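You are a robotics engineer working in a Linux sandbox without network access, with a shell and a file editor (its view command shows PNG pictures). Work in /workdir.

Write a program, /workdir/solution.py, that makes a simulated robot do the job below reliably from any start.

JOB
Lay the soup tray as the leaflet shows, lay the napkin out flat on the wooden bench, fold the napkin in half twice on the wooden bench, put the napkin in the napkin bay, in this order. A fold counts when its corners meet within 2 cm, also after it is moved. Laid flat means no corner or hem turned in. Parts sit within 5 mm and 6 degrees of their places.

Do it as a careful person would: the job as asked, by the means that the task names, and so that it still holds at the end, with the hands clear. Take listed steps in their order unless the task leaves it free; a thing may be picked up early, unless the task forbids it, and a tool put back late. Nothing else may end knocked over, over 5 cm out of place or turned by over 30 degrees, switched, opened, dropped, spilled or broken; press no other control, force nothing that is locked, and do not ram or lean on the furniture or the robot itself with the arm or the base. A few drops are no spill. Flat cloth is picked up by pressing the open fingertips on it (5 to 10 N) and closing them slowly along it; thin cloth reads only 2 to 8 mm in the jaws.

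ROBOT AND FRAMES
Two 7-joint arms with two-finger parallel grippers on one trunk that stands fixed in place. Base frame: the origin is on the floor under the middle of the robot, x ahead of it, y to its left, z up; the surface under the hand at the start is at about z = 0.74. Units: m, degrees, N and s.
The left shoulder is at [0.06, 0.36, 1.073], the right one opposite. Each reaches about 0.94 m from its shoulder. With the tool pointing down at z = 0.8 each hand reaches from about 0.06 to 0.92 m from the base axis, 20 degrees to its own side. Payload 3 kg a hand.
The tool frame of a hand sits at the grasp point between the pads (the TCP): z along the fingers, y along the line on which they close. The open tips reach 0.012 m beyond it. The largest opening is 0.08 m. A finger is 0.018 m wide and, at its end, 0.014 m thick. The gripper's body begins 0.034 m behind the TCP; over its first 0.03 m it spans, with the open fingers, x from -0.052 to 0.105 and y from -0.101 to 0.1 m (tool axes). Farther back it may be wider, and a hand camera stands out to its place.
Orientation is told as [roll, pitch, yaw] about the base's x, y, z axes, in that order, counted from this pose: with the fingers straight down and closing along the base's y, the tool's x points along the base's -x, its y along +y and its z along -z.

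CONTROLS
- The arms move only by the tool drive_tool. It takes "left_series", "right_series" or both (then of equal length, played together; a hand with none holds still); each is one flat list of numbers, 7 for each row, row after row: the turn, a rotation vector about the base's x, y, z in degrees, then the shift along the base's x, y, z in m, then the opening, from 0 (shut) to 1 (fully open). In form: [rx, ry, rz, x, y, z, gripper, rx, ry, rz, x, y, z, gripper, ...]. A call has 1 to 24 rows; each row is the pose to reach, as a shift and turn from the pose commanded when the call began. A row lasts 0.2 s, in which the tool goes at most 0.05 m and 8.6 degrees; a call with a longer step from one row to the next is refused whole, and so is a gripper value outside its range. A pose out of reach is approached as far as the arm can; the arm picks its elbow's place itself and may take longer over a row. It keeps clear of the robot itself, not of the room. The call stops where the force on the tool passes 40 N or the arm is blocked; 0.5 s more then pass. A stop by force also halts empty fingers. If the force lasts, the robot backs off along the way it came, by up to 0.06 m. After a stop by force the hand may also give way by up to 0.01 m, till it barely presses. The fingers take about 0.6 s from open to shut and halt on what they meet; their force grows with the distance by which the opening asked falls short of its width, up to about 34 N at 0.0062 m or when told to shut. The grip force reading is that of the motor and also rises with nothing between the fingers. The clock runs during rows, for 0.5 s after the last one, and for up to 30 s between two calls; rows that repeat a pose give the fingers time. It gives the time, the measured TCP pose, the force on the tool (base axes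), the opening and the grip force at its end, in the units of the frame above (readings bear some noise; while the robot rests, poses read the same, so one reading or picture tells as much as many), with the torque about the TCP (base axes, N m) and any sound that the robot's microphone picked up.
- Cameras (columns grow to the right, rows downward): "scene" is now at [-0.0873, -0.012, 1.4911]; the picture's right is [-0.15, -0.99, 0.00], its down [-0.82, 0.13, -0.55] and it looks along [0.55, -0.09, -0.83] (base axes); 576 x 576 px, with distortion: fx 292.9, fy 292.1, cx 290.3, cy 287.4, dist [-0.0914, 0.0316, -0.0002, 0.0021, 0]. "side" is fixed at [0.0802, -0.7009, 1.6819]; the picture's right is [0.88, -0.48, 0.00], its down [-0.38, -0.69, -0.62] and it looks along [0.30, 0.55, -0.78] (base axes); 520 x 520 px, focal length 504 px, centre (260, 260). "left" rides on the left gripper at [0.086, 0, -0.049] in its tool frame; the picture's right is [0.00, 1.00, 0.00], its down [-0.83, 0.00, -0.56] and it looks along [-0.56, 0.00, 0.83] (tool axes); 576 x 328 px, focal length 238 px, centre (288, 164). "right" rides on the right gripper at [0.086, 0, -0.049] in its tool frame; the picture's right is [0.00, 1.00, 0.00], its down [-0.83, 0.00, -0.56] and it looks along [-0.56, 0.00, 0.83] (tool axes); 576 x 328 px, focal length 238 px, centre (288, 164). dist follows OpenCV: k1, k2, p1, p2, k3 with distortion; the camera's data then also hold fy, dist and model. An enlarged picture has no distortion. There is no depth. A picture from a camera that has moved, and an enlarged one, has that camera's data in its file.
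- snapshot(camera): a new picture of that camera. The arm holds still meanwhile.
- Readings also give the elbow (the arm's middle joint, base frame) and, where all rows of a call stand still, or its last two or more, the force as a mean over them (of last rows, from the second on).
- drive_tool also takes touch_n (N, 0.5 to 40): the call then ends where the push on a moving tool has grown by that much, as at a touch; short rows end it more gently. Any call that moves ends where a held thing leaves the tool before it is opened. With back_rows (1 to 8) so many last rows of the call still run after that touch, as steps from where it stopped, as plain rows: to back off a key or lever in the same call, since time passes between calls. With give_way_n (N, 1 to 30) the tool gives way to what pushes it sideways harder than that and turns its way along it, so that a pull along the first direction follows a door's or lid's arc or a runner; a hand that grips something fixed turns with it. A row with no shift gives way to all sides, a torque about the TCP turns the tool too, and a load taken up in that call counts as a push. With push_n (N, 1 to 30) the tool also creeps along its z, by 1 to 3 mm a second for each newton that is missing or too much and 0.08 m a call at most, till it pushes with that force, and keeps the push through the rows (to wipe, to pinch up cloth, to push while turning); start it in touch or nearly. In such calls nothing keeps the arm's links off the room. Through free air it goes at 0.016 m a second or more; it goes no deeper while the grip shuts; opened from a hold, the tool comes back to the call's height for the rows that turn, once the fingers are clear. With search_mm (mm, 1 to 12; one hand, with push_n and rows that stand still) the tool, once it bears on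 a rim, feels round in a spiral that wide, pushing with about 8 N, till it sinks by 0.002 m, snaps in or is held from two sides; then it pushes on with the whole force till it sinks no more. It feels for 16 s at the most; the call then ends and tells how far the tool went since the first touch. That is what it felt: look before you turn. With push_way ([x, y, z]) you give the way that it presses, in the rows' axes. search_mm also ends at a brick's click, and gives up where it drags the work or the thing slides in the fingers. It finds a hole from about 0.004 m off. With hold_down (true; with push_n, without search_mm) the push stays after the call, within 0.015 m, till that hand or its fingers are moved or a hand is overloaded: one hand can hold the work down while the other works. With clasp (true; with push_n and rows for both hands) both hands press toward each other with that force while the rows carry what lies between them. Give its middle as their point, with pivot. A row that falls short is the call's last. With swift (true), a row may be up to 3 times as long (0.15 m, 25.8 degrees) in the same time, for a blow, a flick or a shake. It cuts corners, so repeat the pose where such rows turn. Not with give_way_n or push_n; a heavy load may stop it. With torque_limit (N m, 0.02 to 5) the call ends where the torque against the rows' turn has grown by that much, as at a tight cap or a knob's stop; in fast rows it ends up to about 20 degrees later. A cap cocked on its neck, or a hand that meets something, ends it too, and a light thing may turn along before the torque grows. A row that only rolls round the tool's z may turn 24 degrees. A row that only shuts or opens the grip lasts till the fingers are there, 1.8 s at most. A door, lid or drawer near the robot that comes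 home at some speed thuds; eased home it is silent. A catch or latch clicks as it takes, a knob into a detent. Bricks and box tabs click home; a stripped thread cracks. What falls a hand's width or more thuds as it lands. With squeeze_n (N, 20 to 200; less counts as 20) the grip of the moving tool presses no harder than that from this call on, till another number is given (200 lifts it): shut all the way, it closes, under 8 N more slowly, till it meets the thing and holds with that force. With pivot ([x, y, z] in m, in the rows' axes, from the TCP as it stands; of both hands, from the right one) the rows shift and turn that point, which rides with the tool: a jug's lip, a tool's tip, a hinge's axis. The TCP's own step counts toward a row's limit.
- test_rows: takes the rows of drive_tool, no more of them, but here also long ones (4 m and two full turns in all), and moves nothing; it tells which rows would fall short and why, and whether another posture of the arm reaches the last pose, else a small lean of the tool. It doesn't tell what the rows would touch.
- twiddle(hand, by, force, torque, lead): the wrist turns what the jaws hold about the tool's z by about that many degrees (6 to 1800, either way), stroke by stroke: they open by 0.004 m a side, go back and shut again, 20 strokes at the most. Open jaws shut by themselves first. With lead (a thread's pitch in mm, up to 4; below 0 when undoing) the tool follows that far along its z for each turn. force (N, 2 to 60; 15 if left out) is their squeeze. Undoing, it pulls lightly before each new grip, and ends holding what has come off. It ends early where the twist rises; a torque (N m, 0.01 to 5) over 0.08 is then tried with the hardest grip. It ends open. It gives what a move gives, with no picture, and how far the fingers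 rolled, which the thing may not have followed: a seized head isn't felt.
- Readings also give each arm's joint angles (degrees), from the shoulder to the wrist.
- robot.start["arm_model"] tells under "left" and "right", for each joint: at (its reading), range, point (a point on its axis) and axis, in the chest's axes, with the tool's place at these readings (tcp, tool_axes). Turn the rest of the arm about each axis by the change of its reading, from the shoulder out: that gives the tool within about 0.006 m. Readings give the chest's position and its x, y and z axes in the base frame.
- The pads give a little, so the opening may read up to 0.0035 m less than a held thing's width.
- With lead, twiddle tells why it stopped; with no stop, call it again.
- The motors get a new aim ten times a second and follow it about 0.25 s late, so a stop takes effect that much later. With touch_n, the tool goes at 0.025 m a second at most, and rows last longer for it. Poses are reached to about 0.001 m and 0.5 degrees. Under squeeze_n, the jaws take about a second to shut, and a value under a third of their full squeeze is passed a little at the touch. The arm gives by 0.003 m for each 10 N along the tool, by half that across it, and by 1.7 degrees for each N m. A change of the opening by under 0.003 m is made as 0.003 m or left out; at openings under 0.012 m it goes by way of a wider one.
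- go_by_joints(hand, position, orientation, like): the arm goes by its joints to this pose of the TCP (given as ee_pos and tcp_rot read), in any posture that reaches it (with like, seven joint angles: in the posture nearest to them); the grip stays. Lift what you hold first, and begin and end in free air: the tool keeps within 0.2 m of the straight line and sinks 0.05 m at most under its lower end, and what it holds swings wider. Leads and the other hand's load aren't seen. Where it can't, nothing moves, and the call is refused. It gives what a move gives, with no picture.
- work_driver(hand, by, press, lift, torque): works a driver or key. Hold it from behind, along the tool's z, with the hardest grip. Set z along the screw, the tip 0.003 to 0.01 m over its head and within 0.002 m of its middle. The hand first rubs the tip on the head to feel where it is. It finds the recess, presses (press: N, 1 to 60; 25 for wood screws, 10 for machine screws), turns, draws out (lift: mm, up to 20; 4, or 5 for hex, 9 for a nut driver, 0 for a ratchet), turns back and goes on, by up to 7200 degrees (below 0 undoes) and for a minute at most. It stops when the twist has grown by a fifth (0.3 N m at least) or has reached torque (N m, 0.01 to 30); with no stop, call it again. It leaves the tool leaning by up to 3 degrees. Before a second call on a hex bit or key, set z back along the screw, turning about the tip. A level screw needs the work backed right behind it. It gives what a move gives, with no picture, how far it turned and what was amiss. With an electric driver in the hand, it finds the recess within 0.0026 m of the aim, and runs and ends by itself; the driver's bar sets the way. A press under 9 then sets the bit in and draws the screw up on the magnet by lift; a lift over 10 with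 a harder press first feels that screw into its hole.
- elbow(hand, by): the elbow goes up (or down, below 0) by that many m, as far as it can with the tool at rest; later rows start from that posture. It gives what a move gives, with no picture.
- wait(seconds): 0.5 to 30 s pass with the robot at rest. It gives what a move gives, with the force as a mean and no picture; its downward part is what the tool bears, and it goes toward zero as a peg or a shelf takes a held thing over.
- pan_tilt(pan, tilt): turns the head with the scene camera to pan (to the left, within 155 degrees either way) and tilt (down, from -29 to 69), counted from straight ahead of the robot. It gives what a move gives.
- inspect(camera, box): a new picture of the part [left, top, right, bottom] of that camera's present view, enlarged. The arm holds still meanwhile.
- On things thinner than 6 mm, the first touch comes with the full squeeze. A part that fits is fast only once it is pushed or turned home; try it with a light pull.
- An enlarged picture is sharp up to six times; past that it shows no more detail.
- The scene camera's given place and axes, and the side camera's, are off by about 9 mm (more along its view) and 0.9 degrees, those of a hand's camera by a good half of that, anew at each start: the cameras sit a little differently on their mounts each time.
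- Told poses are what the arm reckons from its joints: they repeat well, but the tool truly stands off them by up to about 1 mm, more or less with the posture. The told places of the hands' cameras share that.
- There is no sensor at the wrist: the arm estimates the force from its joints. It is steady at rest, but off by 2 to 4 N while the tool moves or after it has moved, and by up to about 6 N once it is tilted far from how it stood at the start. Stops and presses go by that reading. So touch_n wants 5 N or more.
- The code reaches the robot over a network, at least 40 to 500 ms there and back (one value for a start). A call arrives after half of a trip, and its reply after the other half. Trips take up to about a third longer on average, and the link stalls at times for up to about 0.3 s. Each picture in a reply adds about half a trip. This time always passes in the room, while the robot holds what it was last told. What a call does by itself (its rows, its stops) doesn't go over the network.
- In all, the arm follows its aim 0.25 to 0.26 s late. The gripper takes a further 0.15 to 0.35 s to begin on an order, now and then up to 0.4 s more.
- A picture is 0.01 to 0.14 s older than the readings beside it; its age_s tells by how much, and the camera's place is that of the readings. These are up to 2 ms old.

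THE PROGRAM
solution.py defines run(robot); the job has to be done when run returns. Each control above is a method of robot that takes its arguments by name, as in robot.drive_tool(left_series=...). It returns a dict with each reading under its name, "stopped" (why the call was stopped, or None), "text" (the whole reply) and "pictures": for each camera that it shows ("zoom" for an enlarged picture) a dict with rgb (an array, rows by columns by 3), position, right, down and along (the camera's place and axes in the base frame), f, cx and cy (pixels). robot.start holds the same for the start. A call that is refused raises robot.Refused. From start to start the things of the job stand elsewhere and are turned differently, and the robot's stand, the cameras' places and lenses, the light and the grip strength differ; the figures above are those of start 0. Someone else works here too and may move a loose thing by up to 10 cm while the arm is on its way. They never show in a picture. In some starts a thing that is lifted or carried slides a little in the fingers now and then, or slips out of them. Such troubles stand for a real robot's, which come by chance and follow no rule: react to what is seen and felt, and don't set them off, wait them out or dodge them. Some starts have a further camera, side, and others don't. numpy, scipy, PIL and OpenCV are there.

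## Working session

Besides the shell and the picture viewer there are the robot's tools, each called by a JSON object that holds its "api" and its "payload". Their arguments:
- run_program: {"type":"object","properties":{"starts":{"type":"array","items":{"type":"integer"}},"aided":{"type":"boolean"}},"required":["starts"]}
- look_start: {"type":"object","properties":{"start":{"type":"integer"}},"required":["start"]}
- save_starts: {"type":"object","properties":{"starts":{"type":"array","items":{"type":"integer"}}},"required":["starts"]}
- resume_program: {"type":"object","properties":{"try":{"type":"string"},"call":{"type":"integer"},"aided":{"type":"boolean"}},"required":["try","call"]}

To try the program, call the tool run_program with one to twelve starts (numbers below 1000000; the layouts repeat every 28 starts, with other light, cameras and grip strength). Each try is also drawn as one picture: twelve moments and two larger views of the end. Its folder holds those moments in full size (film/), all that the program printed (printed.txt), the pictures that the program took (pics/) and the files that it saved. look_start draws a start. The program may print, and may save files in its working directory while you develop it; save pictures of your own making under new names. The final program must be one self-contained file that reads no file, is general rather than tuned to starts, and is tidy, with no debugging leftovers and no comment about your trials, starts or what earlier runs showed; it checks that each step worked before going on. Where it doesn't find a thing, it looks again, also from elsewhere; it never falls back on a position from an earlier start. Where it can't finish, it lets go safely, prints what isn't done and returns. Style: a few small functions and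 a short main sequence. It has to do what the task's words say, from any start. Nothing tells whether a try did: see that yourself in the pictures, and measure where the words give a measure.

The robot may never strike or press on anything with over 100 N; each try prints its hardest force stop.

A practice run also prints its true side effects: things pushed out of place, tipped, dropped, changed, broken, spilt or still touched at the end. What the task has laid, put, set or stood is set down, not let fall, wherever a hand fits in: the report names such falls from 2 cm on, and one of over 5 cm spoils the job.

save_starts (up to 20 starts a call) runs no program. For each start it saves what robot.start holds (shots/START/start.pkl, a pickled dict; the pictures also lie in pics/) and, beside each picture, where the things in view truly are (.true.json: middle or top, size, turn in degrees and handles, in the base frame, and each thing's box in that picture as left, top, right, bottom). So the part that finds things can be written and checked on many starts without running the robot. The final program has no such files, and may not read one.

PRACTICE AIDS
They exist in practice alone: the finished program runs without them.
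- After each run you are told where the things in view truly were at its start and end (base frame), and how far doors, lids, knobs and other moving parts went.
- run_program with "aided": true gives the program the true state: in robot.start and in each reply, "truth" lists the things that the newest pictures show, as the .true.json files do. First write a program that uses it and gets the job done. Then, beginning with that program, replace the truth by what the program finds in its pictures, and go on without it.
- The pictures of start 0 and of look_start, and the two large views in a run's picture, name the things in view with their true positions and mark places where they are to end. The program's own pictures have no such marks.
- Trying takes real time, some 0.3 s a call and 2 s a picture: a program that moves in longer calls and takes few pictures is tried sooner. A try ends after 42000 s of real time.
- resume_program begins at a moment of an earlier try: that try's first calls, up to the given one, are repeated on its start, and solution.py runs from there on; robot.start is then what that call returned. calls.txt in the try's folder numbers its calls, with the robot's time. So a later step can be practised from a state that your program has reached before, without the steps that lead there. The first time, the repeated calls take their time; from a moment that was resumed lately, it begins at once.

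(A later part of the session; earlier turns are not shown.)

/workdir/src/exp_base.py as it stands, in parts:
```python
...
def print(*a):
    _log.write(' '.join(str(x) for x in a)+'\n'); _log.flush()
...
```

```bash
cd /workdir; python dev/t68.py 113 2>&1 | cut -c1-150; for s in 85 87 88 90 92 94 96 100 101 103 104 95; do echo "== $s: $(grep -h -E '^(STEP|JOB END|DONE|TROUBLE the (first|second|napkin did)|askew 0\.[3-9]|askew [1-9])' runs/113_start$s/log.txt | cut -c1-60 | tr '\n' ';' | cut -c1-520)"; done
```

```text
113_100      d13 427 g13 [1.9, 2.3] S1  4 |S2 v131 13 xy10 z3,10,1,1 |S3 v136 12 xy 9 z3,10,1,2 w [2.2, 3.4] 
113_100      d13 426 g13 [1.4, 3.3] S1  4 |S2 v163 13 xy13 z5,1,1,2 |S3 v168 14 xy14 z4,1,1,2 w [2.2, 3.2] 
113_101      d13 430 g13 [0.8, 2.3] S1  9 |S2 v84 22 xy18 z1,1,15,1 |S3 v89 26 xy23 z2,2,14,1 w [2.2, 3.7] 
113_101      d13 426 g13 [0.9, 2.3] S1  9 |S2 v155 11 xy10 z2,1,4,1 |S3 v160 18 xy18 z2,1,4,1 w [2.5, 3.7] napkin did not
113_103      d13 427 g13 [2.1, 2.3] S1  6 |S2 v91 10 xy10 z3,6,1,1 |S3 v96  6 xy 6 z3,4,1,2 w [2.4, 3.4] napkin did not
113_103      d13 425 g13 [2.1, 2.6] S1  5 |S2 v118  9 xy 9 z6,1,1,3 w [2.4] second fold is
113_103      d13 426 g13 [1.4, 1.7] S1  5 |S2 v151 18 xy11 z1,3,5,17 |S3 v156  9 xy 4 z1,3,7,10 w [2.4, 3.4] napkin did not
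113_104      d13 425 g13 [2.2, 2.4] S1 10 |S2 v149 10 xy10 z2,1,1,4 |S3 v154 10 xy10 z3,2,1,4 w [2.4, 3.2] napkin did not
113_104      d13 427 g13 [2.5, 2.0] S1  4 |S2 v177  7 xy 7 z4,2,2,1 |S3 v182  9 xy 9 z4,2,1,1 w [2.6, 3.4] napkin did not
113_104      d13 423 g13 [1.1, 6.0] S1  5 |S2 v255  9 xy 6 z9,1,1,1 |S3 v260  8 xy 6 z6,3,1,0 w [2.4, 3.2] napkin did not
113_85       d13 429 g13 [1.8, 2.5] S1  4 |S2 v103  8 xy 8 z4,3,6,1 |S3 v108  9 xy 9 z3,2,5,1 w [2.4, 3.6] 
113_87       d13 430 g13 [2.3, 1.2] S1  4 |S2 v102  7 xy 6 z4,3,2,9 |S3 v107 11 xy11 z3,4,3,6 w [2.2, 3.2] 
113_87       d13 427 g13 [0.9, 5.1] S1  9 |S2 v207 11 xy 9 z7,8,1,7 |S3 v212  5 xy 5 z5,6,1,4 w [2.3, 3.3] 
113_88       d13 430 g13 [1.1, 4.9] S1  7 |S2 v180 11 xy 5 z11,1,2,1 |S3 v185 16 xy15 z6,1,2,2 w [2.1, 3.2] 
113_90       d13 425 g13 [2.3, 2.4] S1  6 |S2 v78 11 xy 5 z1,11,11,1 |S3 v83 15 xy13 z1,10,9,1 w [2.2, 3.2] 
113_92       d13 426 g13 [2.3, 2.6] S1  7 |S2 v94 10 xy 9 z4,6,1,3 |S3 v99  8 xy 8 z3,4,1,3 w [2.3, 3.2] 
113_92       d13 425 g13 [1.7, 2.1] S1  8 |S2 v161  7 xy 6 z2,3,8,1 |S3 v166  9 xy 8 z2,2,10,1 w [2.3, 3.2] 
113_92       d13 424 g13 [1.4, 1.8] S1 12 |S2 v217 11 xy 9 z1,1,6,6 |S3 v222 16 xy16 z3,1,4,7 w [2.3, 3.5] 
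113_94       d13 425 g13 [1.7, 4.9] S1 11 |S2 v92  9 xy 9 z1,1,7,1 |S3 v97  8 xy 8 z1,1,5,1 w [2.3, 3.4] 
113_94       d13 422 g13 [0.8, 4.7] S1 11 |S2 v151 10 xy 7 z1,0,9,2 |S3 v156 10 xy10 z1,0,3,1 w [2.3, 3.8] napkin did not
113_96       d13 425 g13 [3.3, 2.1] S1  6 |S2 v197  9 xy 9 z3,4,2,1 |S3 v202 17 xy10 z15,3,2,1 w [2.6, 3.2] napkin did not
== 85: STEP find the things t=54;STEP lay the tray t=410;STEP lay the napkin flat, fold it twice and put it in its ba;STEP check the tray once more t=1015;JOB END t=1015;
== 87: STEP find the things t=58;STEP lay the tray t=350;askew 0.3104;STEP lay the napkin flat, fold it twice and put it in its ba;STEP check the tray once more t=987;JOB END t=987;askew 0.3222;DONE t=2114;
== 88: STEP find the things t=63;STEP lay the tray t=429;askew 0.3016;STEP lay the napkin flat, fold it twice and put it in its ba;STEP check the tray once more t=2051;JOB END t=2051;
== 90: STEP find the things t=60;STEP lay the tray t=348;STEP lay the napkin flat, fold it twice and put it in its ba;JOB END t=1499;
== 92: STEP find the things t=58;STEP lay the tray t=375;STEP lay the napkin flat, fold it twice and put it in its ba;STEP check the tray once more t=1038;JOB END t=1038;DONE t=1770;DONE t=2477;
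== 94: STEP find the things t=55;STEP lay the tray t=390;askew 0.3129;STEP lay the napkin flat, fold it twice and put it in its ba;STEP check the tray once more t=893;JOB END t=893;askew 0.3562;TROUBLE the napkin did not come to lie well in its bay;
== 96: STEP find the things t=54;STEP lay the tray t=911;askew 0.4978;TROUBLE the napkin did not come to lie well in its bay;JOB END t=2320;
== 100: STEP find the things t=56;STEP lay the tray t=341;STEP lay the napkin flat, fold it twice and put it in its ba;STEP check the tray once more t=1141;JOB END t=1141;DONE t=1619;
== 101: STEP find the things t=64;STEP lay the tray t=368;STEP lay the napkin flat, fold it twice and put it in its ba;STEP check the tray once more t=1021;JOB END t=1021;askew 0.3919;TROUBLE the napkin did not come to lie well in its bay;
== 103: STEP find the things t=65;STEP lay the tray t=393;askew 0.6216;TROUBLE the napkin did not come to lie well in its bay;askew 0.3491;TROUBLE the second fold is not even;askew 0.5281;TROUBLE the napkin did not come to lie well in its bay;JOB END t=2374;
== 104: STEP find the things t=57;JOB END t=707;askew 0.3826;TROUBLE the napkin did not come to lie well in its bay;askew 0.3703;TROUBLE the napkin did not come to lie well in its bay;askew 0.4364;TROUBLE the napkin did not come to lie well in its bay;
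== 95: STEP find the things t=55;STEP lay the tray t=314;JOB END t=2340;
```

```bash
cd /workdir && grep -n "passed its limit" runs/113_start*/log.txt | sed 's/(the readings.*measured one//' | cut -c1-330; grep -n -v -E "^  (go|view)" runs/113_start104/log.txt | grep -n -i "lid" | head -20 | cut -c1-250
```

```text
runs/113_start90/log.txt:512:  go t=662.8 r=1380 stopped in row 3 (left hand): the force on the tool passed its limit at 54 N  {'push_n': 16, 'push_way': [0, 0, -1]} (l [0.504 0.4622 0.7552] [2.7 -2.2 -100.2] err 2.1 [0.5 0.5 2.7] 0.0358 0.1) (r [0.4672 0.2566 0.7564] [-3.3 -2 80] err 1.9 [-0.4 -1 2.8] 0.0358 0.1)
runs/113_start90/log.txt:516:  go t=667.3 r=1396 stopped in row 1 (left hand): the force on the tool passed its limit at 72 N   (l [0.4852 0.4664 0.7552] [1.1 -2.2 -99.6] err 174.8 [0.4 0.5 0.7] 0.0698 0.1) (r [0.4494 0.2626 0.7587] [-2 -2.4 79.8] err 111.3 [-1.3 -1 2.3] 0.0781 0.1)
runs/113_start94/log.txt:1677:  go t=2261.6 r=5175 stopped in row 1 (left hand): the force on the tool passed its limit at 52 N  {'push_n': 9, 'push_way': [0, 0, -1]} (l [0.4263 0.5476 0.7533] [0 -0.1 -99.3] err 0.3 [-0.6 0.7 4.8] 0.046 0.2) (r [0.3812 0.2761 0.754] [-0.1 -0.1 80.8] err 0.3 [0.4 1.5 0.4] 0.046 0)
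runs/113_start95/log.txt:1198:  go t=1632.2 r=4245 stopped in row 5 (left hand): the force on the tool passed its limit at 60 N  {'push_n': 7, 'push_way': [0, 0, -1]} (l [0.4056 0.5753 0.7546] [0 -0.2 -97.1] err 9.1 [0.5 0.8 0.1] 0.046 0) (r [0.3706 0.3069 0.7567] [-0.4 0.1 82.8] err 7.1 [0.8 0.1 2] 0.0456 0)
runs/113_start95/log.txt:1245:  go t=1690.2 r=4349 stopped in row 1 (left hand): the force on the tool passed its limit at 56 N  {'push_n': 9, 'push_way': [0, 0, -1]} (l [0.4027 0.5761 0.7538] [0.2 0.2 -98.4] err 0.3 [0.7 -1.3 1.9] 0.046 0) (r [0.3619 0.3078 0.7554] [-0.6 -0.2 81.7] err 0.1 [2.4 1.3 1.8] 0.0464 0)
8:36:   upright lid 0.9888 1.42 0.9318 -0.01046 [0.0005 0.0001 0.0001]
9:37:   upright lid 0.2689 6.635 0.6945 -0.5078 [0.0163 0.0087 0.0453]
10:38:   upright lid 0.7305 21.58 0.2162 0.9418 [-0.0005 -0.0018 -0.0126]
11:39:  candidate lid [0.4436 -0.4635 0.771] tilt 0.0 m 0.92 c 0.86  true err [0.6 -0.5 0] tilt 0
12:40:  candidate lid [0.2954 -0.5445 0.8163] tilt 6.6 m 0.69 c 0.90  true err [-147.6 -81.5 45.3] tilt 0
13:41:  candidate lid [0.5432 -0.6178 0.7484] tilt 21.6 m 0.22 c 0.32  true err [100.2 -154.8 -22.6] tilt 0
49:79:  again lid [0.4439 -0.4637 0.771] tilt 0.0 m 0.88 c 0.83 (moved [0.3 -0.2 0]) true err [0.9 -0.7 0] tilt 0
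63:110:  again lid [0.4437 -0.4636 0.771] tilt 0.0 m 0.89 c 0.79 (moved [0.2 -0.1 0]) true err [0.7 -0.6 0] tilt 0
75:139:  again lid [0.4441 -0.4632 0.771] tilt 0.0 m 0.86 c 0.72 (moved [0.5 0.3 0]) true err [1.1 -0.2 0] tilt 0
84:165:  again lid [0.4434 -0.4636 0.771] tilt 0.0 m 0.86 c 0.84 (moved [-0.2 -0.1 0]) true err [0.4 -0.6 0] tilt 0
89:170:plan lid 0.7827 ([0.4444 -0.4629 0.7909] (36 34.37 [-0.1231 0.1695 0]) 0.044 [0.3209 -0.1964 0.8275] 0.0001146 (42 78.3 [-0.1401 0.1556 0]))
90:173:  again lid [0.4437 -0.4636 0.771] tilt 0.0 m 0.90 c 0.75 (moved [0.1 -0.1 0]) true err [0.7 -0.6 0] tilt 0
91:174:plan lid 0.7826 ([0.4445 -0.463 0.7909] (36 34.36 [-0.1231 0.1695 0]) 0.044 [0.3209 -0.1964 0.8275] 0.0001146 (42 78.3 [-0.1401 0.1556 0]))
92:180:gripped lid 0.0255 23.7
94:186:set down lid -0.0002725 [0.0002 -0 -0.0003]
95:191:  again lid [0.3209 -0.1972 0.8275] tilt 0.0 m 0.84 c 0.73 (moved [0.4 -0.3 0]) true err [0.9 -0.2 0.5] tilt 0
154:347:  again lid [0.3211 -0.1974 0.8275] tilt 0.0 m 0.57 c 0.80 (moved [5.7 0.3 0]) true err [1.1 -0.4 0.5] tilt 0
155:354:   upright lid 1.005 0.2714 0.6949 0.003169 [-0 -0.0002 0.0003]
156:355:  measured lid [0.3212 -0.1972 0.8275] tilt 0.0 m 0.70 c 0.75 (moved [5.8 0.5 0]) true err [1.2 -0.2 0.5] tilt 0
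172:405:plan lid 1.35 ([0.3216 -0.1952 0.8471] (78 86.26 [-0.4097 0.0871 0]) 0.044 [0.315 -0.1974 0.8275] 0.0001146 (78 86.88 [-0.4097 0.0871 0]))
```

```bash
cd /workdir && for s in 104 96 90; do echo "== $s"; grep -n -E "^ *(local|tray|STEP|JOB|set down|gripped)" runs/113_start$s/log.txt | cut -c1-150 | awk 'NR>6' | grep -v "^[0-9]*:gripped" | tail -24; done; cat part/30_tray.py | sed -n 1,126p
```

```text
== 104
157:set down bowl 0.0009419 [0.0007 0.0008 0.0009]
183:  local [0.4018 -0.0976 270] q 0.57  ((0.401 -0.097 0.751) -90)
186:set down lid -0.0002725 [0.0002 -0 -0.0003]
231:  local [0.4014 -0.0984 270.2] q 0.68  ((0.401 -0.097 0.751) -90)
234:set down dish -0.0001523 [0.0001 0.0009 -0.0002]
258:  local [0.4014 -0.0979 270.1] q 0.67  ((0.401 -0.097 0.751) -90)
261:set down dish -0.0001124 [0.0005 0.0002 -0.0001]
284:  local [0.4014 -0.098 270] q 0.70  ((0.401 -0.097 0.751) -90)
287:set down dish -3.265e-05 [-0.0006 -0.0001 -0]
310:  local [0.4013 -0.0979 269.9] q 0.70  ((0.401 -0.097 0.751) -90)
313:set down shaker -0.0001256 [0.0006 0.0007 -0.0001]
335:  local [0.4018 -0.0975 269.8] q 0.81  ((0.401 -0.097 0.751) -90)
338:set down tumbler 0.0001952 [-0.0004 -0.0001 0.0002]
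346:  local [0.396 -0.0979 270.1] q 0.61  ((0.401 -0.097 0.751) -90)
418:  local [0.3961 -0.0975 270] q 0.45  ((0.401 -0.097 0.751) -90)
421:tray searched [0.4019 -0.0982 270.1] 0.6305
426:  tray [0.3999 -0.0966 267.1] q 0.66 [0.1 -0.85 2.66 9.19 1.24 2.55] ((0.401 -0.097 0.751) -90)
429:set down lid 0.00714 [-0.0002 0.0003 0.0071]
455:  local [0.3984 -0.0973 267.2] q 0.53  ((0.401 -0.097 0.751) -90)
458:set down lid 0.0102 [0 0.0007 0.0102]
630:JOB END t=707
855:  local [0.4011 -0.0971 270.1] q 0.73  ((0.401 -0.097 0.751) -90)
1109:  local [0.4011 -0.0975 270.2] q 0.76  ((0.401 -0.097 0.751) -90)
1718:  local [0.4012 -0.0977 270.2] q 0.78  ((0.401 -0.097 0.751) -90)
== 96
433:set down lid 0.005035 [-0.0001 -0.0001 0.005]
462:  local [0.4341 -0.075 5.461] q 0.85  ((0.433 -0.074 0.751) 5)
465:set down lid 0.007219 [-0.0004 0.0004 0.0072]
494:  local [0.4341 -0.0753 5.351] q 0.85  ((0.433 -0.074 0.751) 5)
497:set down lid 0.00665 [0 -0.0001 0.0066]
547:  local [0.4342 -0.0721 5.302] q 0.78  ((0.433 -0.074 0.751) 5)
550:set down dish -0.003796 [0.0004 0.0004 -0.0038]
596:  local [0.4344 -0.0729 5.239] q 0.72  ((0.433 -0.074 0.751) 5)
599:set down dish 6.738e-05 [0.0006 -0.0003 0.0001]
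636:  local [0.4338 -0.0734 5.163] q 0.73  ((0.433 -0.074 0.751) 5)
639:set down dish -0.000607 [0.0004 -0.0003 -0.0006]
678:  local [0.4348 -0.0716 4.817] q 0.68  ((0.433 -0.074 0.751) 5)
681:set down shaker 0.008935 [0.0007 0.0003 0.0089]
731:set down shaker -0.000432 [-0.0003 0.0005 -0.0004]
758:  local [0.4319 -0.0723 5.128] q 0.58  ((0.433 -0.074 0.751) 5)
761:set down shaker -0.00423 [0.0002 -0.0001 -0.0042]
788:  local [0.434 -0.0749 5.22] q 0.70  ((0.433 -0.074 0.751) 5)
791:set down shaker 0.0004176 [0.0002 -0.0001 0.0004]
828:  local [0.4338 -0.0746 5.261] q 0.81  ((0.433 -0.074 0.751) 5)
831:set down tumbler -0.0001358 [0.0011 -0.0002 -0.0001]
839:  local [0.4323 -0.0753 5.212] q 0.76  ((0.433 -0.074 0.751) 5)
846:STEP lay the tray t=911
1216:  local [0.4341 -0.0731 5.041] q 0.71  ((0.433 -0.074 0.751) 5)
1822:JOB END t=2320
== 90
900:tray searched [0.4557 -0.0771 263.6] 0.5807
905:  tray [0.4564 -0.0791 264.2] q 0.58 [0.5 -0.36 0.16 -0.92 1.7 -3.91] ((0.454 -0.077 0.751) -97)
908:set down lid 0.001152 [-0.0003 0.0003 0.0012]
937:  local [0.4555 -0.0769 264.7] q 0.42  ((0.454 -0.077 0.751) -97)
940:tray searched [0.313 -0.3534 90.71] 0.277
943:tray searched [0.4518 -0.0643 262.8] 0.3801
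948:  tray [0.4534 -0.0762 264.4] q 0.57 [-0.13 -1.39 -0.36 2.59 -1.69 -0.2] ((0.454 -0.077 0.751) -97)
951:set down lid 0.01053 [0.0004 -0.0001 0.0105]
977:  local [0.456 -0.074 263.6] q 0.46  ((0.454 -0.077 0.751) -97)
980:set down lid 0.01025 [0.0009 0.0006 0.0103]
1006:  local [0.4562 -0.0743 263.7] q 0.39  ((0.454 -0.077 0.751) -97)
1009:tray searched [0.3158 -0.3596 92.45] 0.2941
1012:tray searched [0.4542 -0.0767 264.1] 0.4656
1017:  tray [0.4556 -0.079 262.1] q 0.56 [0.65 -2.5 1.11 9.7 3.28 -5.57] ((0.454 -0.077 0.751) -97)
1020:set down lid 0.008796 [-0.0001 -0.0002 0.0088]
1046:  local [0.4591 -0.0777 261.9] q 0.37  ((0.454 -0.077 0.751) -97)
1049:tray searched [0.7243 -0.1247 116.4] 0.3019
1055:  tray [0.7255 -0.1173 113.9] q 0.17 [-0.27 -1.75 1.48 8.92 -1.61 -2.67] ((0.454 -0.077 0.751) -97)
1058:tray searched [0.5081 0.1134 250.3] 0.2595
1061:tray searched [0.4577 -0.0927 261.9] 0.4792
1066:  tray [0.454 -0.0845 263.2] q 0.47 [1.38 -0.92 0.56 -0.4 6.19 -4.24] ((0.454 -0.077 0.751) -97)
1069:tray searched [0.3035 -0.364 90.72] 0.3026
1074:  tray [0.3147 -0.3658 90.32] q 0.27 [-0.95 -2.63 1.89 10.59 5.19 -9.76] ((0.454 -0.077 0.751) -97)
1075:JOB END t=1499


# ---------------------------------------------------------------- the tray

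FLOOR = BENCH + 0.006
RING_HEIGHT = 0.0043
RINGS = {"dish 1": (-0.120, 0.100, 0.0213), "dish 2": (-0.045, 0.100, 0.0213), "dish 3": (0.030, 0.100, 0.0213),
         "shaker": (0.118, 0.110, 0.0183), "coaster": (0.105, 0.028, 0.0303), "stand": (0.100, -0.082, 0.0465)}
WALLS = [(-0.165, -0.15, -0.1587, 0.15, 0.016), (0.1587, -0.15, 0.165, 0.15, 0.016),
         (-0.165, -0.15, 0.165, -0.1437, 0.016), (-0.165, 0.1437, 0.165, 0.15, 0.016),
         (0.034, -0.15, 0.040, 0.055, 0.013), (-0.165, 0.049, 0.040, 0.055, 0.013)]
BAY = np.array([-0.0625, -0.0475])


def tray_edges():
    """Rows of x, y, the normal out of the dark wood, and its height, in the tray's frame."""
    rows = []
    for (x, y, radius), a in itertools.product(RINGS.values(), range(0, 360, 12)):
        n = towards(a)
        rows += [[*([x, y] + radius * n), *-n, RING_HEIGHT], [*([x, y] + (radius + 0.0042) * n), *n, RING_HEIGHT]]
    for (x0, y0, x1, y1, height), s in itertools.product(WALLS, np.linspace(0.08, 0.92, 24)):
        x, y = x0 + s * (x1 - x0), y0 + s * (y1 - y0)
        rows += [[x0, y, -1, 0, height], [x1, y, 1, 0, height]] if x1 - x0 < y1 - y0 else \
                [[x, y0, 0, -1, height], [x, y1, 0, 1, height]]
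    return np.array(rows)


TRAY_EDGES = tray_edges()


def on_tray(tray, xy):
    """A place in the tray's frame, in the base frame; tray is (x, y, yaw)."""
    return np.asarray(xy)[..., :2] @ turn(UP, tray[2])[:2, :2].T + tray[:2]


def in_tray(tray, xy):
    return (np.asarray(xy)[..., :2] - tray[:2]) @ turn(UP, tray[2])[:2, :2]


def tray_outline(tray, view, model):
    """Walls that face the camera end at the floor, the others at their top."""
    xy = on_tray(tray, model)
    outward = np.c_[on_tray([0, 0, tray[2]], model[:, 2:4]), np.zeros(len(xy))]
    hidden = ((view.eye[:2] - xy) * outward[:, :2]).sum(1) < 0
    return np.c_[xy, FLOOR + model[:, 4] * hidden], np.cross(UP, outward), outward


def fit_tray(tray, views, mount=None, reaches=(0.008, 0.004, 0.002), model=TRAY_EDGES, slack=(0.02, 0.02, 5)):
    """Refine the tray's pose, and the camera's mount if given. Returns both and the share of edges that fit."""
    guess = np.r_[tray, [] if mount is None else mount]
    slack = np.r_[slack, [0.01] * (len(guess) - 3)]

    def misses(x):
        if mount is not None:
            for view in views:
                view.remount(x[3:])
        return [e.misses(tray_outline(x, e.view, model)[0]) for e in edges]

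    def residuals(x):
        return np.concatenate([m * e.weight for m, e in zip(misses(x), edges)] + [(x - guess) / slack])

    x = guess
    for reach in reaches:
        edges = [Edges(v, *tray_outline(x, v, model), reach, darker_inside) for v in views]
        x = least_squares(residuals, x, loss="soft_l1", f_scale=0.4, x_scale=slack, max_nfev=8).x
        fits = np.concatenate([((abs(m) < 1.5) * e.weight)[e.shown] for m, e in zip(misses(x), edges)])
    return x[:3], x[3:], fits.sum() / max(len(fits), 40)


def ground(view, image, z, corner, size, pitch):
    """The image as seen from straight above on the plane z; rows run along x, columns along y."""
    x, y = np.meshgrid(*(corner[k] + pitch * np.arange(size[k]) for k in (0, 1)), indexing="ij")
    return view.sample(image, view.project(np.dstack([x, y, np.full_like(x, z)])))


def search_tray(view):
    """The pose at which thin dark lines match the tray's rings and walls best."""
    pitch, corner = 0.003, np.array([0.0, -0.8])
    grey = np.log(ground(view, view.smooth.mean(2), FLOOR + 0.005, corner, (360, 520), pitch) + 10)
    lines = np.minimum(cv2.morphologyEx(grey, cv2.MORPH_BLACKHAT, np.ones((7, 7))), 0.5)
    lines = cv2.GaussianBlur(lines, (0, 0), 1.0)
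    best = (-np.inf,)
    for yaw in range(0, 360, 3):
        stencil = np.zeros((161, 161), np.float32)
        cells = np.round(on_tray([0, 0, yaw], TRAY_EDGES) / pitch).astype(int) + 80
        np.add.at(stencil, tuple(cells.T), 1)
        _, score, _, (j, i) = cv2.minMaxLoc(cv2.filter2D(lines, -1, stencil - cv2.GaussianBlur(stencil, (0, 0), 5),
                                                         borderType=cv2.BORDER_CONSTANT))
        best = max(best, (score, *(corner + pitch * np.array([i, j])), yaw))
    return np.array(best[1:])


def wood_tint(view, tray):
    """By how much the bench round the tray differs from the tint that the view takes for wood."""
    around = box((-0.3, -0.3, 0), (0.3, 0.3, 0), 0.01)
    around = around[np.abs(around[:, :2]).max(1) > 0.18]
    points = np.c_[on_tray(tray, around), np.full(len(around), BENCH)]
    pixels = view.project(points[view.sees(points)])
    return np.median(view.sample(view.tint, pixels)[view.sample(view.light, pixels) > -0.6], axis=0)


def leaflet_points(poses, across, up):
    """Points of the leaflet's sloping face, across from its middle and up from its foot, for rows of x, y, yaw."""
    ahead = towards(poses[:, 2]).T[:, None]
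    xy = poses[:, None, :2] + 0.484 * up[:, None] * ahead + across[:, None] * ahead[..., ::-1] * [-1, 1]
    return np.dstack([xy, np.broadcast_to(BENCH + 0.875 * up, xy.shape[:2])])


def search_leaflet(views):
    """The middle of the leaflet's foot and the way it leans, where its foot and sides lie on edges best."""
    s = np.linspace(0.04, 0.96, 12)
    best = np.array([0.7, -0.05, 0.0])
    for spans, pitch, gap in (((0.2, 0.4, 24), (0.008, 0.008, 3), 0.007), ((0.01, 0.01, 4), (0.002, 0.002, 1), 0.003)):
        rims = [(np.r_[0.42 * s - 0.21, np.repeat([-0.21 - d, 0.21 + d], 12)], np.r_[np.full(12, -d), 0.2 * s, 0.2 * s])
                for d in (-gap, gap)]
        poses = best + np.array(list(itertools.product(*(np.arange(-a, a + b / 2, b) for a, b in zip(spans, pitch)))))
        scores = np.zeros((len(poses), 3))
        for view in views:
            colours = np.dstack([3 * view.tint.sum(2), view.light, view.free]).astype(np.float32)
            for chunk in np.array_split(np.arange(len(poses)), len(poses) // 8000 + 1):
                inner, outer = (view.sample(colours, view.project(leaflet_points(poses[chunk], *rim))) for rim in rims)
                step = np.clip(outer - inner, -0.3, 0.3) * inner[..., 2:] * outer[..., 2:]
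                step *= ramp(inner[..., :1], 0.3, -0.1)
                scores[chunk] += np.linalg.norm(step[..., :2].reshape(-1, 3, 12, 2).mean(2), axis=2)
        best = poses[np.sqrt(scores).sum(1).argmax()]
    return best
```

```bash
cd /workdir && sed -n 344,346p runs/113_start104/log.txt | cut -c1-160; echo; grep -n -E "^ *(local|tray|STEP|set down|measured|again (lid|stand|bowl))" runs/113_start90/log.txt | awk -F: '$1>800 && $1<900' | cut -c1-170; echo; grep -n -E "^ *(local|tray |STEP|set down|measured|again (lid|stand|bowl))" runs/113_start96/log.txt | awk -F: '$1<440 && $1>60' | cut -c1-150; sed -n 1,98p part/20_views.py | grep -n "class Edges" -A32
```

```text
  go t=329.1 r=373   (r [0.3987 -0.1001 1.014] [0.4 23.7 38] err 0.4 [-1.2 -1.6 -1.4] 0.0796 0.1)
  view 55 right [33.7 -2.6 3.7 127.7 0.4 78.6 -0.7]
  local [0.396 -0.0979 270.1] q 0.61  ((0.401 -0.097 0.751) -90)

809:  measured dish [0.5681 0.0306 0.763] tilt 0.0 m 0.55 c 0.59 (moved [6.5 -1.7 -0]) true err [1.1 -0.4 -0] tilt 0
818:  measured dish [0.5594 -0.0433 0.763] tilt 0.0 m 0.60 c 0.64 (moved [6 -1.2 -0]) true err [0.4 -0.3 -0] tilt 0
827:  measured dish [0.5501 -0.1177 0.763] tilt 0.0 m 0.63 c 0.64 (moved [5.5 -1.2 0]) true err [0.1 0.3 0] tilt 0
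836:  measured shaker [0.5497 -0.2065 0.7751] tilt 0.0 m 0.88 c 0.30 (moved [4.3 -1.5 0.1]) true err [0.7 -0.5 0.1] tilt 0
846:  measured tumbler [0.4698 -0.1847 0.792] tilt 0.0 m 0.64 c 0.84 (moved [5.2 -0.7 0]) true err [0.8 0.3 0] tilt 0
852:  again lid [0.3629 -0.1672 0.8275] tilt 0.0 m 0.63 c 0.69 (moved [0.7 0.4 0]) true err [0.9 -0.2 0.5] tilt 0
862:  local [0.4487 -0.0749 263.4] q 0.48  ((0.454 -0.077 0.751) -97)
865:set down lid 0.006883 [-0.0002 0.0007 0.0069]
875:  measured lid [0.3582 -0.1676 0.8319] tilt 5.4 m 0.56 c 0.71 (moved [1.7 -1.8 4.4]) true err [1.2 -0.6 -0.1] tilt 5
881:  again lid [0.3606 -0.1685 0.832] tilt 5.4 m 0.54 c 0.78 (moved [2.5 -0.9 0]) true err [3.6 -1.5 -0] tilt 5
891:  local [0.4482 -0.0752 263.5] q 0.42  ((0.454 -0.077 0.751) -97)
894:tray searched [0.3158 -0.3494 90.56] 0.2703
897:tray searched [0.499 0.1137 249.7] 0.2241

76:STEP find the things t=54
79:  again lid [0.4493 -0.4617 0.771] tilt 0.0 m 0.87 c 0.83 (moved [5.9 2.9 -0]) true err [6.3 1.3 -0] tilt 0
81:  again stand [0.2988 -0.3843 0.762] tilt 0.0 m 0.29 c 0.84 (moved [-1.4 -1.4 -0]) true err [-6.2 -10.3 -0] tilt 0
97:  measured coaster [0.4253 -0.3444 0.7574] tilt 0.0 m 0.62 c 0.86 (moved [6.2 1.9 -0]) true err [0.3 -0.4 0.4] tilt 0
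100:  again lid [0.4489 -0.4622 0.771] tilt 0.0 m 0.84 c 0.83 (moved [5.5 2.4 -0]) true err [5.9 0.8 -0] tilt 0
102:  again stand [0.2978 -0.3834 0.762] tilt 0.0 m 0.22 c 0.83 (moved [-2.4 -0.6 -0]) true err [-7.2 -9.4 -0] tilt 0
133:  local [0.4368 -0.0804 7.685] q 0.55  ((0.433 -0.073 0.751) 5)
136:set down coaster 0.004848 [0.0005 0.0003 0.0048]
146:  measured coaster [0.5369 -0.0375 0.7535] tilt 0.0 m 0.56 c 0.86 (moved [-0.2 1 -0]) true err [-0.1 -0.5 0.5] tilt 0
149:  again bowl [0.3144 -0.5528 0.781] tilt 0.0 m 0.71 c 0.93 (moved [4.5 6.7 -0]) true err [9.4 -2.8 0] tilt 0
152:  again stand [0.3035 -0.3764 0.762] tilt 0.0 m 0.57 c 0.87 (moved [-0.9 -3.1 0]) true err [-1.5 -2.4 -0] tilt 0
156:  again stand [0.3047 -0.376 0.762] tilt 0.0 m 0.58 c 0.85 (moved [0.4 -2.8 0]) true err [-0.3 -2 0] tilt 0
166:  local [0.4348 -0.0819 8.855] q 0.47  ((0.433 -0.073 0.751) 5)
169:set down stand 0.004408 [0.0003 -0.0002 0.0044]
179:  measured stand [0.5471 -0.1492 0.761] tilt 5.3 m 0.65 c 0.87 (moved [0.8 -1.7 3]) true err [1.1 -0.2 -0] tilt 5
198:  again stand [0.5453 -0.1508 0.761] tilt 5.3 m 0.77 c 0.87 (moved [-1.8 -1.5 0]) true err [-0.7 -1.8 -0] tilt 5
208:  local [0.4365 -0.0814 8.715] q 0.68  ((0.433 -0.074 0.751) 5)
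211:set down stand 0.00246 [0.0003 -0.0006 0.0025]
216:  again stand [0.5492 -0.147 0.758] tilt 0.0 m 0.59 c 0.92 (moved [1.4 0.3 0]) true err [0.2 -1 -4] tilt 5
219:  again lid [0.4388 -0.4561 0.771] tilt 0.0 m 0.78 c 0.74 (moved [-4.6 8.5 0]) true err [-4.2 6.9 -0] tilt 0
220:  again bowl [0.305 -0.5511 0.781] tilt 0.0 m 0.68 c 0.95 (moved [-4.9 8.4 -0]) true err [-0 -1.1 0] tilt 0
225:  again bowl [0.3044 -0.5529 0.781] tilt 0.0 m 0.91 c 0.94 (moved [-5.5 6.6 0]) true err [-0.6 -2.9 0] tilt 0
233:  measured bowl [0.3033 -0.5513 0.7809] tilt 0.0 m 0.61 c 0.94 (moved [-6.6 8.2 -0.1]) true err [-1.7 -1.3 -0.1] tilt 0
236:  again lid [0.4394 -0.456 0.771] tilt 0.0 m 0.77 c 0.74 (moved [-4.1 8.6 0]) true err [-3.6 7 -0] tilt 0
237:  again bowl [0.3051 -0.5508 0.7809] tilt 0.0 m 0.70 c 0.95 (moved [1.8 0.5 -0]) true err [0.1 -0.8 -0.1] tilt 0
242:  again bowl [0.3054 -0.5523 0.781] tilt 0.0 m 0.79 c 0.97 (moved [2.1 -1 0]) true err [0.4 -2.3 -0] tilt 0
252:  local [0.4362 -0.0849 8.763] q 0.36  ((0.433 -0.074 0.751) 5)
255:tray searched [0.434 -0.0716 7.652] 0.8095
260:  tray [0.4328 -0.0733 5.227] q 0.80 [0.79 0.22 -0.81 -2.78 6.66 -2.18] ((0.433 -0.074 0.751) 5)
263:set down bowl 0.006685 [-0.0004 -0.0001 0.0067]
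273:  measured bowl [0.5422 -0.1445 0.7816] tilt 0.0 m 0.40 c 0.76 (moved [1.7 1.2 0.1]) true err [0.2 0.5 -3.4] tilt 5
276:  again lid [0.4436 -0.4637 0.771] tilt 0.0 m 0.86 c 0.86 (moved [0.2 0.9 -0]) true err [0.6 -0.7 -0] tilt 0
284:  again lid [0.4435 -0.4625 0.771] tilt 0.0 m 0.86 c 0.75 (moved [0.1 2.1 0]) true err [0.5 0.5 -0] tilt 0
301:  measured lid [0.4495 -0.4664 0.7627] tilt 3.1 m 0.07 c -0.02 (moved [6 -3.9 -8.3]) true err [28.5 -81.4 -8.3] tilt 0
320:  again lid [0.4216 -0.385 0.771] tilt 0.0 m 0.86 c 0.86 (moved [1.2 -0.2 -0]) true err [0.6 0 0] tilt 0
324:  again lid [0.4214 -0.3845 0.771] tilt 0.0 m 0.84 c 0.77 (moved [1 0.3 0]) true err [0.4 0.5 0] tilt 0
334:  local [0.4343 -0.0746 5.367] q 0.84  ((0.433 -0.074 0.751) 5)
337:set down lid 0.004446 [0.0002 0.0004 0.0044]
347:  measured lid [0.5388 -0.146 0.8306] tilt 5.6 m 0.60 c 0.70 (moved [-3.9 0.3 3.1]) true err [-0.2 0 0.6] tilt 5
356:  again lid [0.5393 -0.1462 0.8306] tilt 5.6 m 0.66 c 0.74 (moved [0.4 -0.2 0]) true err [0.3 -0.2 0.6] tilt 5
366:  local [0.434 -0.075 5.308] q 0.86  ((0.433 -0.074 0.751) 5)
369:set down lid 0.004681 [0.0005 -0 0.0047]
379:  measured lid [0.5397 -0.1463 0.8307] tilt 4.9 m 0.61 c 0.69 (moved [-2.7 0.4 3.2]) true err [0.7 0.7 0.7] tilt 5
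388:  again lid [0.5395 -0.1463 0.8307] tilt 4.9 m 0.71 c 0.76 (moved [-0.2 -0 0]) true err [0.5 0.7 0.7] tilt 5
398:  local [0.4338 -0.0752 5.348] q 0.86  ((0.433 -0.074 0.751) 5)
401:set down lid 0.004649 [0.0004 0 0.0046]
411:  measured lid [0.5401 -0.1468 0.831] tilt 4.4 m 0.60 c 0.70 (moved [-2.1 0 3.5]) true err [0.1 0.2 1] tilt 5
420:  again lid [0.5395 -0.147 0.831] tilt 4.4 m 0.68 c 0.75 (moved [-0.6 -0.2 0]) true err [-0.5 -0 1] tilt 5
430:  local [0.4342 -0.0753 5.35] q 0.84  ((0.433 -0.074 0.751) 5)
433:set down lid 0.005035 [-0.0001 -0.0001 0.005]
61:class Edges:
62-    """Where a model's edges show in a view, sought along their normals within reach (m)."""
63-
64-    def __init__(self, view, points, tangents, outward, reach, contrast):
65-        pixels = view.project(points)
66-        along = unit(view.project(points + 1e-4 * tangents) - pixels)
67-        normal = along[:, ::-1] * [1, -1]
68-        normal *= np.sign(((view.project(points + 1e-4 * outward) - pixels) * normal).sum(1) + 1e-12)[:, None]
69-        span = max(1.5, reach * np.median(view.scale(points)))
70-        steps = np.linspace(-span, span, 2 * int(min(3 * span, 24)) + 1)
71-        line = pixels[:, None] + steps[:, None] * normal[:, None]
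72-        gap = max(0.8, span / 12) * normal[:, None]
73-        step = contrast(view.sample(view.smooth, line - gap), view.sample(view.smooth, line + gap))
74-        best = np.clip((step * (1 - 0.4 * (steps / span) ** 2)).argmax(1), 1, len(steps) - 2)
75-        before, peak, after = (step[np.arange(len(best)), best + k] for k in (-1, 0, 1))
76-        summit = np.clip((after - before) / (2 * np.maximum(2 * peak - before - after, 1e-6)), -1, 1)
77-        self.view, self.normal = view, normal
78-        self.found = pixels + (steps[best] + summit * (steps[1] - steps[0]))[:, None] * normal
79-        self.shown = view.sample(view.free, line[:, [0, -1]]).all(1)
80-        self.weight = np.clip(peak, 0, 1) * self.shown
81-
82-    def misses(self, points):
83-        """How far, in pixels, the points lie from the edges that were found."""
84-        return ((self.view.project(points) - self.found) * self.normal).sum(1)
85-
86-
87-def darker_inside(inner, outer):
88-    return (outer - inner).sum(-1) / 45
89-
90-
91-def much_darker_inside(inner, outer):
92-    return np.log((outer.sum(-1) + 25) / (inner.sum(-1) + 25)) / 0.3
93-
```

```bash
cd /workdir && cat > dev/t83.py <<'E'
import sys,re,glob,numpy as np
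cal=[];loc=[]
for d in sorted(glob.glob('/workdir/runs/*_start*/log.txt')):
    if int(d.split('/')[-2][:3])<int(sys.argv[1]): continue
    k=0;n=0
    for l in open(d,errors='ignore'):
        if m:=re.match(r'  view (\d+)',l): n=int(m[1])
        if m:=re.match(r'  (tray|local) \[(\S+) (\S+) (\S+)\] q (\S+) .*\(\((\S+) (\S+) \S+\) (\S+)\)',l):
            x,y,a,q,X,Y,A=map(float,m.groups()[1:]); e=(1000*np.hypot(x-X,y-Y),abs((a-A+180)%360-180),q,d.split('/')[-2].replace('_start','_'),n)
            if m[1]=='tray': k+=1; cal.append((*e,k))
            else: loc.append(e)
c=[e for e in cal if e[5]<=2]
print('initial',len(c),'q pct',np.percentile([e[2] for e in c],[1,5,25,50]).round(2),'err pct',np.percentile([e[0] for e in c],[50,90,99]).round(1))
for e in c:
    if e[0]>2.5 or e[1]>1.1 or e[2]<0.66: print('  %.1f %.1f q%.2f %s v%d #%d'%e)
print('local',len(loc),'q pct',np.percentile([e[2] for e in loc],[1,5,25,50]).round(2),'err pct',np.percentile([e[0] for e in loc],[50,90,99]).round(1))
print(' '.join('[%.1f %.1f q%.2f %s v%d]'%e for e in loc if (e[0]>2.8 or e[1]>1.3)))
E
python dev/t83.py 0 | cut -c1-2500; grep -n -E "^ *(tray)" runs/113_start96/log.txt | head -4 | cut -c1-170; sed -n 1,60p part/20_views.py
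```

```text
initial 396 q pct [0.73 0.79 0.85 0.89] err pct [0.8 1.4 1.9]
  1.6 1.2 q0.90 047_15 v8 #2
  1.6 1.9 q0.90 073_15 v8 #2
  1.1 1.1 q0.88 085_2 v3 #1
  1.0 1.1 q0.90 089_34 v3 #1
  0.3 1.5 q0.82 095_32 v8 #2
  0.4 1.3 q0.82 103_32 v8 #2
  2.0 1.1 q0.92 113_94 v3 #1
  1.1 2.7 q0.82 113_96 v8 #2
local 688 q pct [0.42 0.6  0.73 0.78] err pct [0.9 1.9 5.8]
[3.4 0.9 q0.74 042_15 v22] [3.4 0.9 q0.79 042_15 v26] [4.2 0.3 q0.39 081_2 v44] [103.0 17.9 q0.09 083_0 v20] [5.5 0.7 q0.63 083_0 v42] [3.8 0.3 q0.63 083_0 v46] [4.6 0.8 q0.46 083_1 v34] [5.5 0.6 q0.58 083_1 v41] [5.8 0.1 q0.62 083_1 v45] [3.0 1.0 q0.82 083_15 v19] [3.0 1.0 q0.79 083_15 v31] [3.0 0.4 q0.81 083_3 v103] [6.9 0.2 q0.73 089_41 v77] [3.1 1.4 q0.61 113_100 v52] [4.8 0.8 q0.56 113_101 v158] [5.1 0.1 q0.61 113_104 v55] [4.9 0.0 q0.45 113_104 v76] [2.6 2.8 q0.53 113_104 v85] [5.4 0.7 q0.64 113_90 v86] [5.7 0.4 q0.48 113_90 v107] [6.1 0.5 q0.42 113_90 v113] [1.5 1.7 q0.42 113_90 v125] [3.6 0.6 q0.46 113_90 v135] [3.5 0.7 q0.39 113_90 v141] [5.1 1.1 q0.37 113_90 v151] [8.3 2.7 q0.55 113_96 v24] [9.1 3.9 q0.47 113_96 v30] [8.2 3.7 q0.68 113_96 v39] [11.4 3.8 q0.36 113_96 v48] [3.0 0.2 q0.68 113_96 v135]
5:tray searched [0.4331 -0.0748 4.619] 0.8448
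10:  tray [0.433 -0.0728 4.987] q 0.84 [-0.22 0.14 -0.28 1.17 -2.47 4.1] ((0.433 -0.073 0.751) 5)
19:tray searched [0.4305 -0.0735 4.416] 0.8483
24:  tray [0.4319 -0.0731 7.658] q 0.82 [0.6 1.03 -3.15 -7.31 5.38 -1.93] ((0.433 -0.073 0.751) 5)


# ---------------------------------------------------------------- pictures

class View:
    """A picture and its camera; mount is the camera's offset (turn, shift) in its own axes.

    tint holds log(red / green) and log(green / blue) less those of the bench's wood, light the log brightness.
    """

    def __init__(self, picture, mount=np.zeros(6), wood=(0.22, 0.35)):
        self.picture = picture
        self.rgb = picture["rgb"].astype(np.float32)
        self.smooth = cv2.GaussianBlur(self.rgb, (0, 0), 0.7)
        self.told = Rot.from_matrix([picture[k] for k in ("right", "down", "along")]).as_matrix()
        self.free = np.ones(self.rgb.shape[:2], np.uint8)
        logs = np.log(cv2.GaussianBlur(self.rgb, (0, 0), 1.0) + 6)
        self.tint = logs[..., :2] - logs[..., 1:] - wood
        self.light = logs.mean(2) - np.percentile(logs.mean(2), 70)
        self.remount(mount)

    def remount(self, mount):
        self.eye = self.picture["position"] + mount[3:] @ self.told
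        self.axes = Rot.from_rotvec(-mount[:3]).as_matrix() @ self.told

    def project(self, points):
        q = (points - self.eye) @ self.axes.T
        return q[..., :2] / np.maximum(q[..., 2:], 1e-3) * self.picture["f"] + [self.picture["cx"], self.picture["cy"]]

    def sample(self, image, pixels):
        """The image's values at these pixels, zero outside the picture."""
        flat = (pixels - 0.5).astype(np.float32).reshape(-1, pixels.shape[-2] if pixels.ndim > 2 else 1, 2)
        return cv2.remap(image, flat, None, cv2.INTER_LINEAR).reshape(pixels.shape[:-1] + image.shape[2:])

    def sees(self, points):
        return self.sample(self.free, self.project(points)) > 0

    def cover(self, points, grow=0):
        """The pixels within the points' hull, grown by so many pixels."""
        mask = np.zeros_like(self.free)
        points = points[(points - self.eye) @ self.axes[2] > 0.015]
        if len(points):
            hull = cv2.convexHull(np.int32(np.clip(self.project(points), -4000, 4000)))
            cv2.fillConvexPoly(mask, hull, 1)
            if grow:
                cv2.polylines(mask, [hull], True, 1, 2 * grow)
        return mask

    def without(self, pieces):
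        """The same view with these pieces masked out."""
        view = copy.copy(self)
        for piece in pieces:
            view.free = view.free & ~self.cover(piece.skin(), 2)
        return view

    def scale(self, points):
        """Pixels for each metre at these points."""
        return self.picture["f"] / np.maximum((points - self.eye) @ self.axes[2], 0.02)
```

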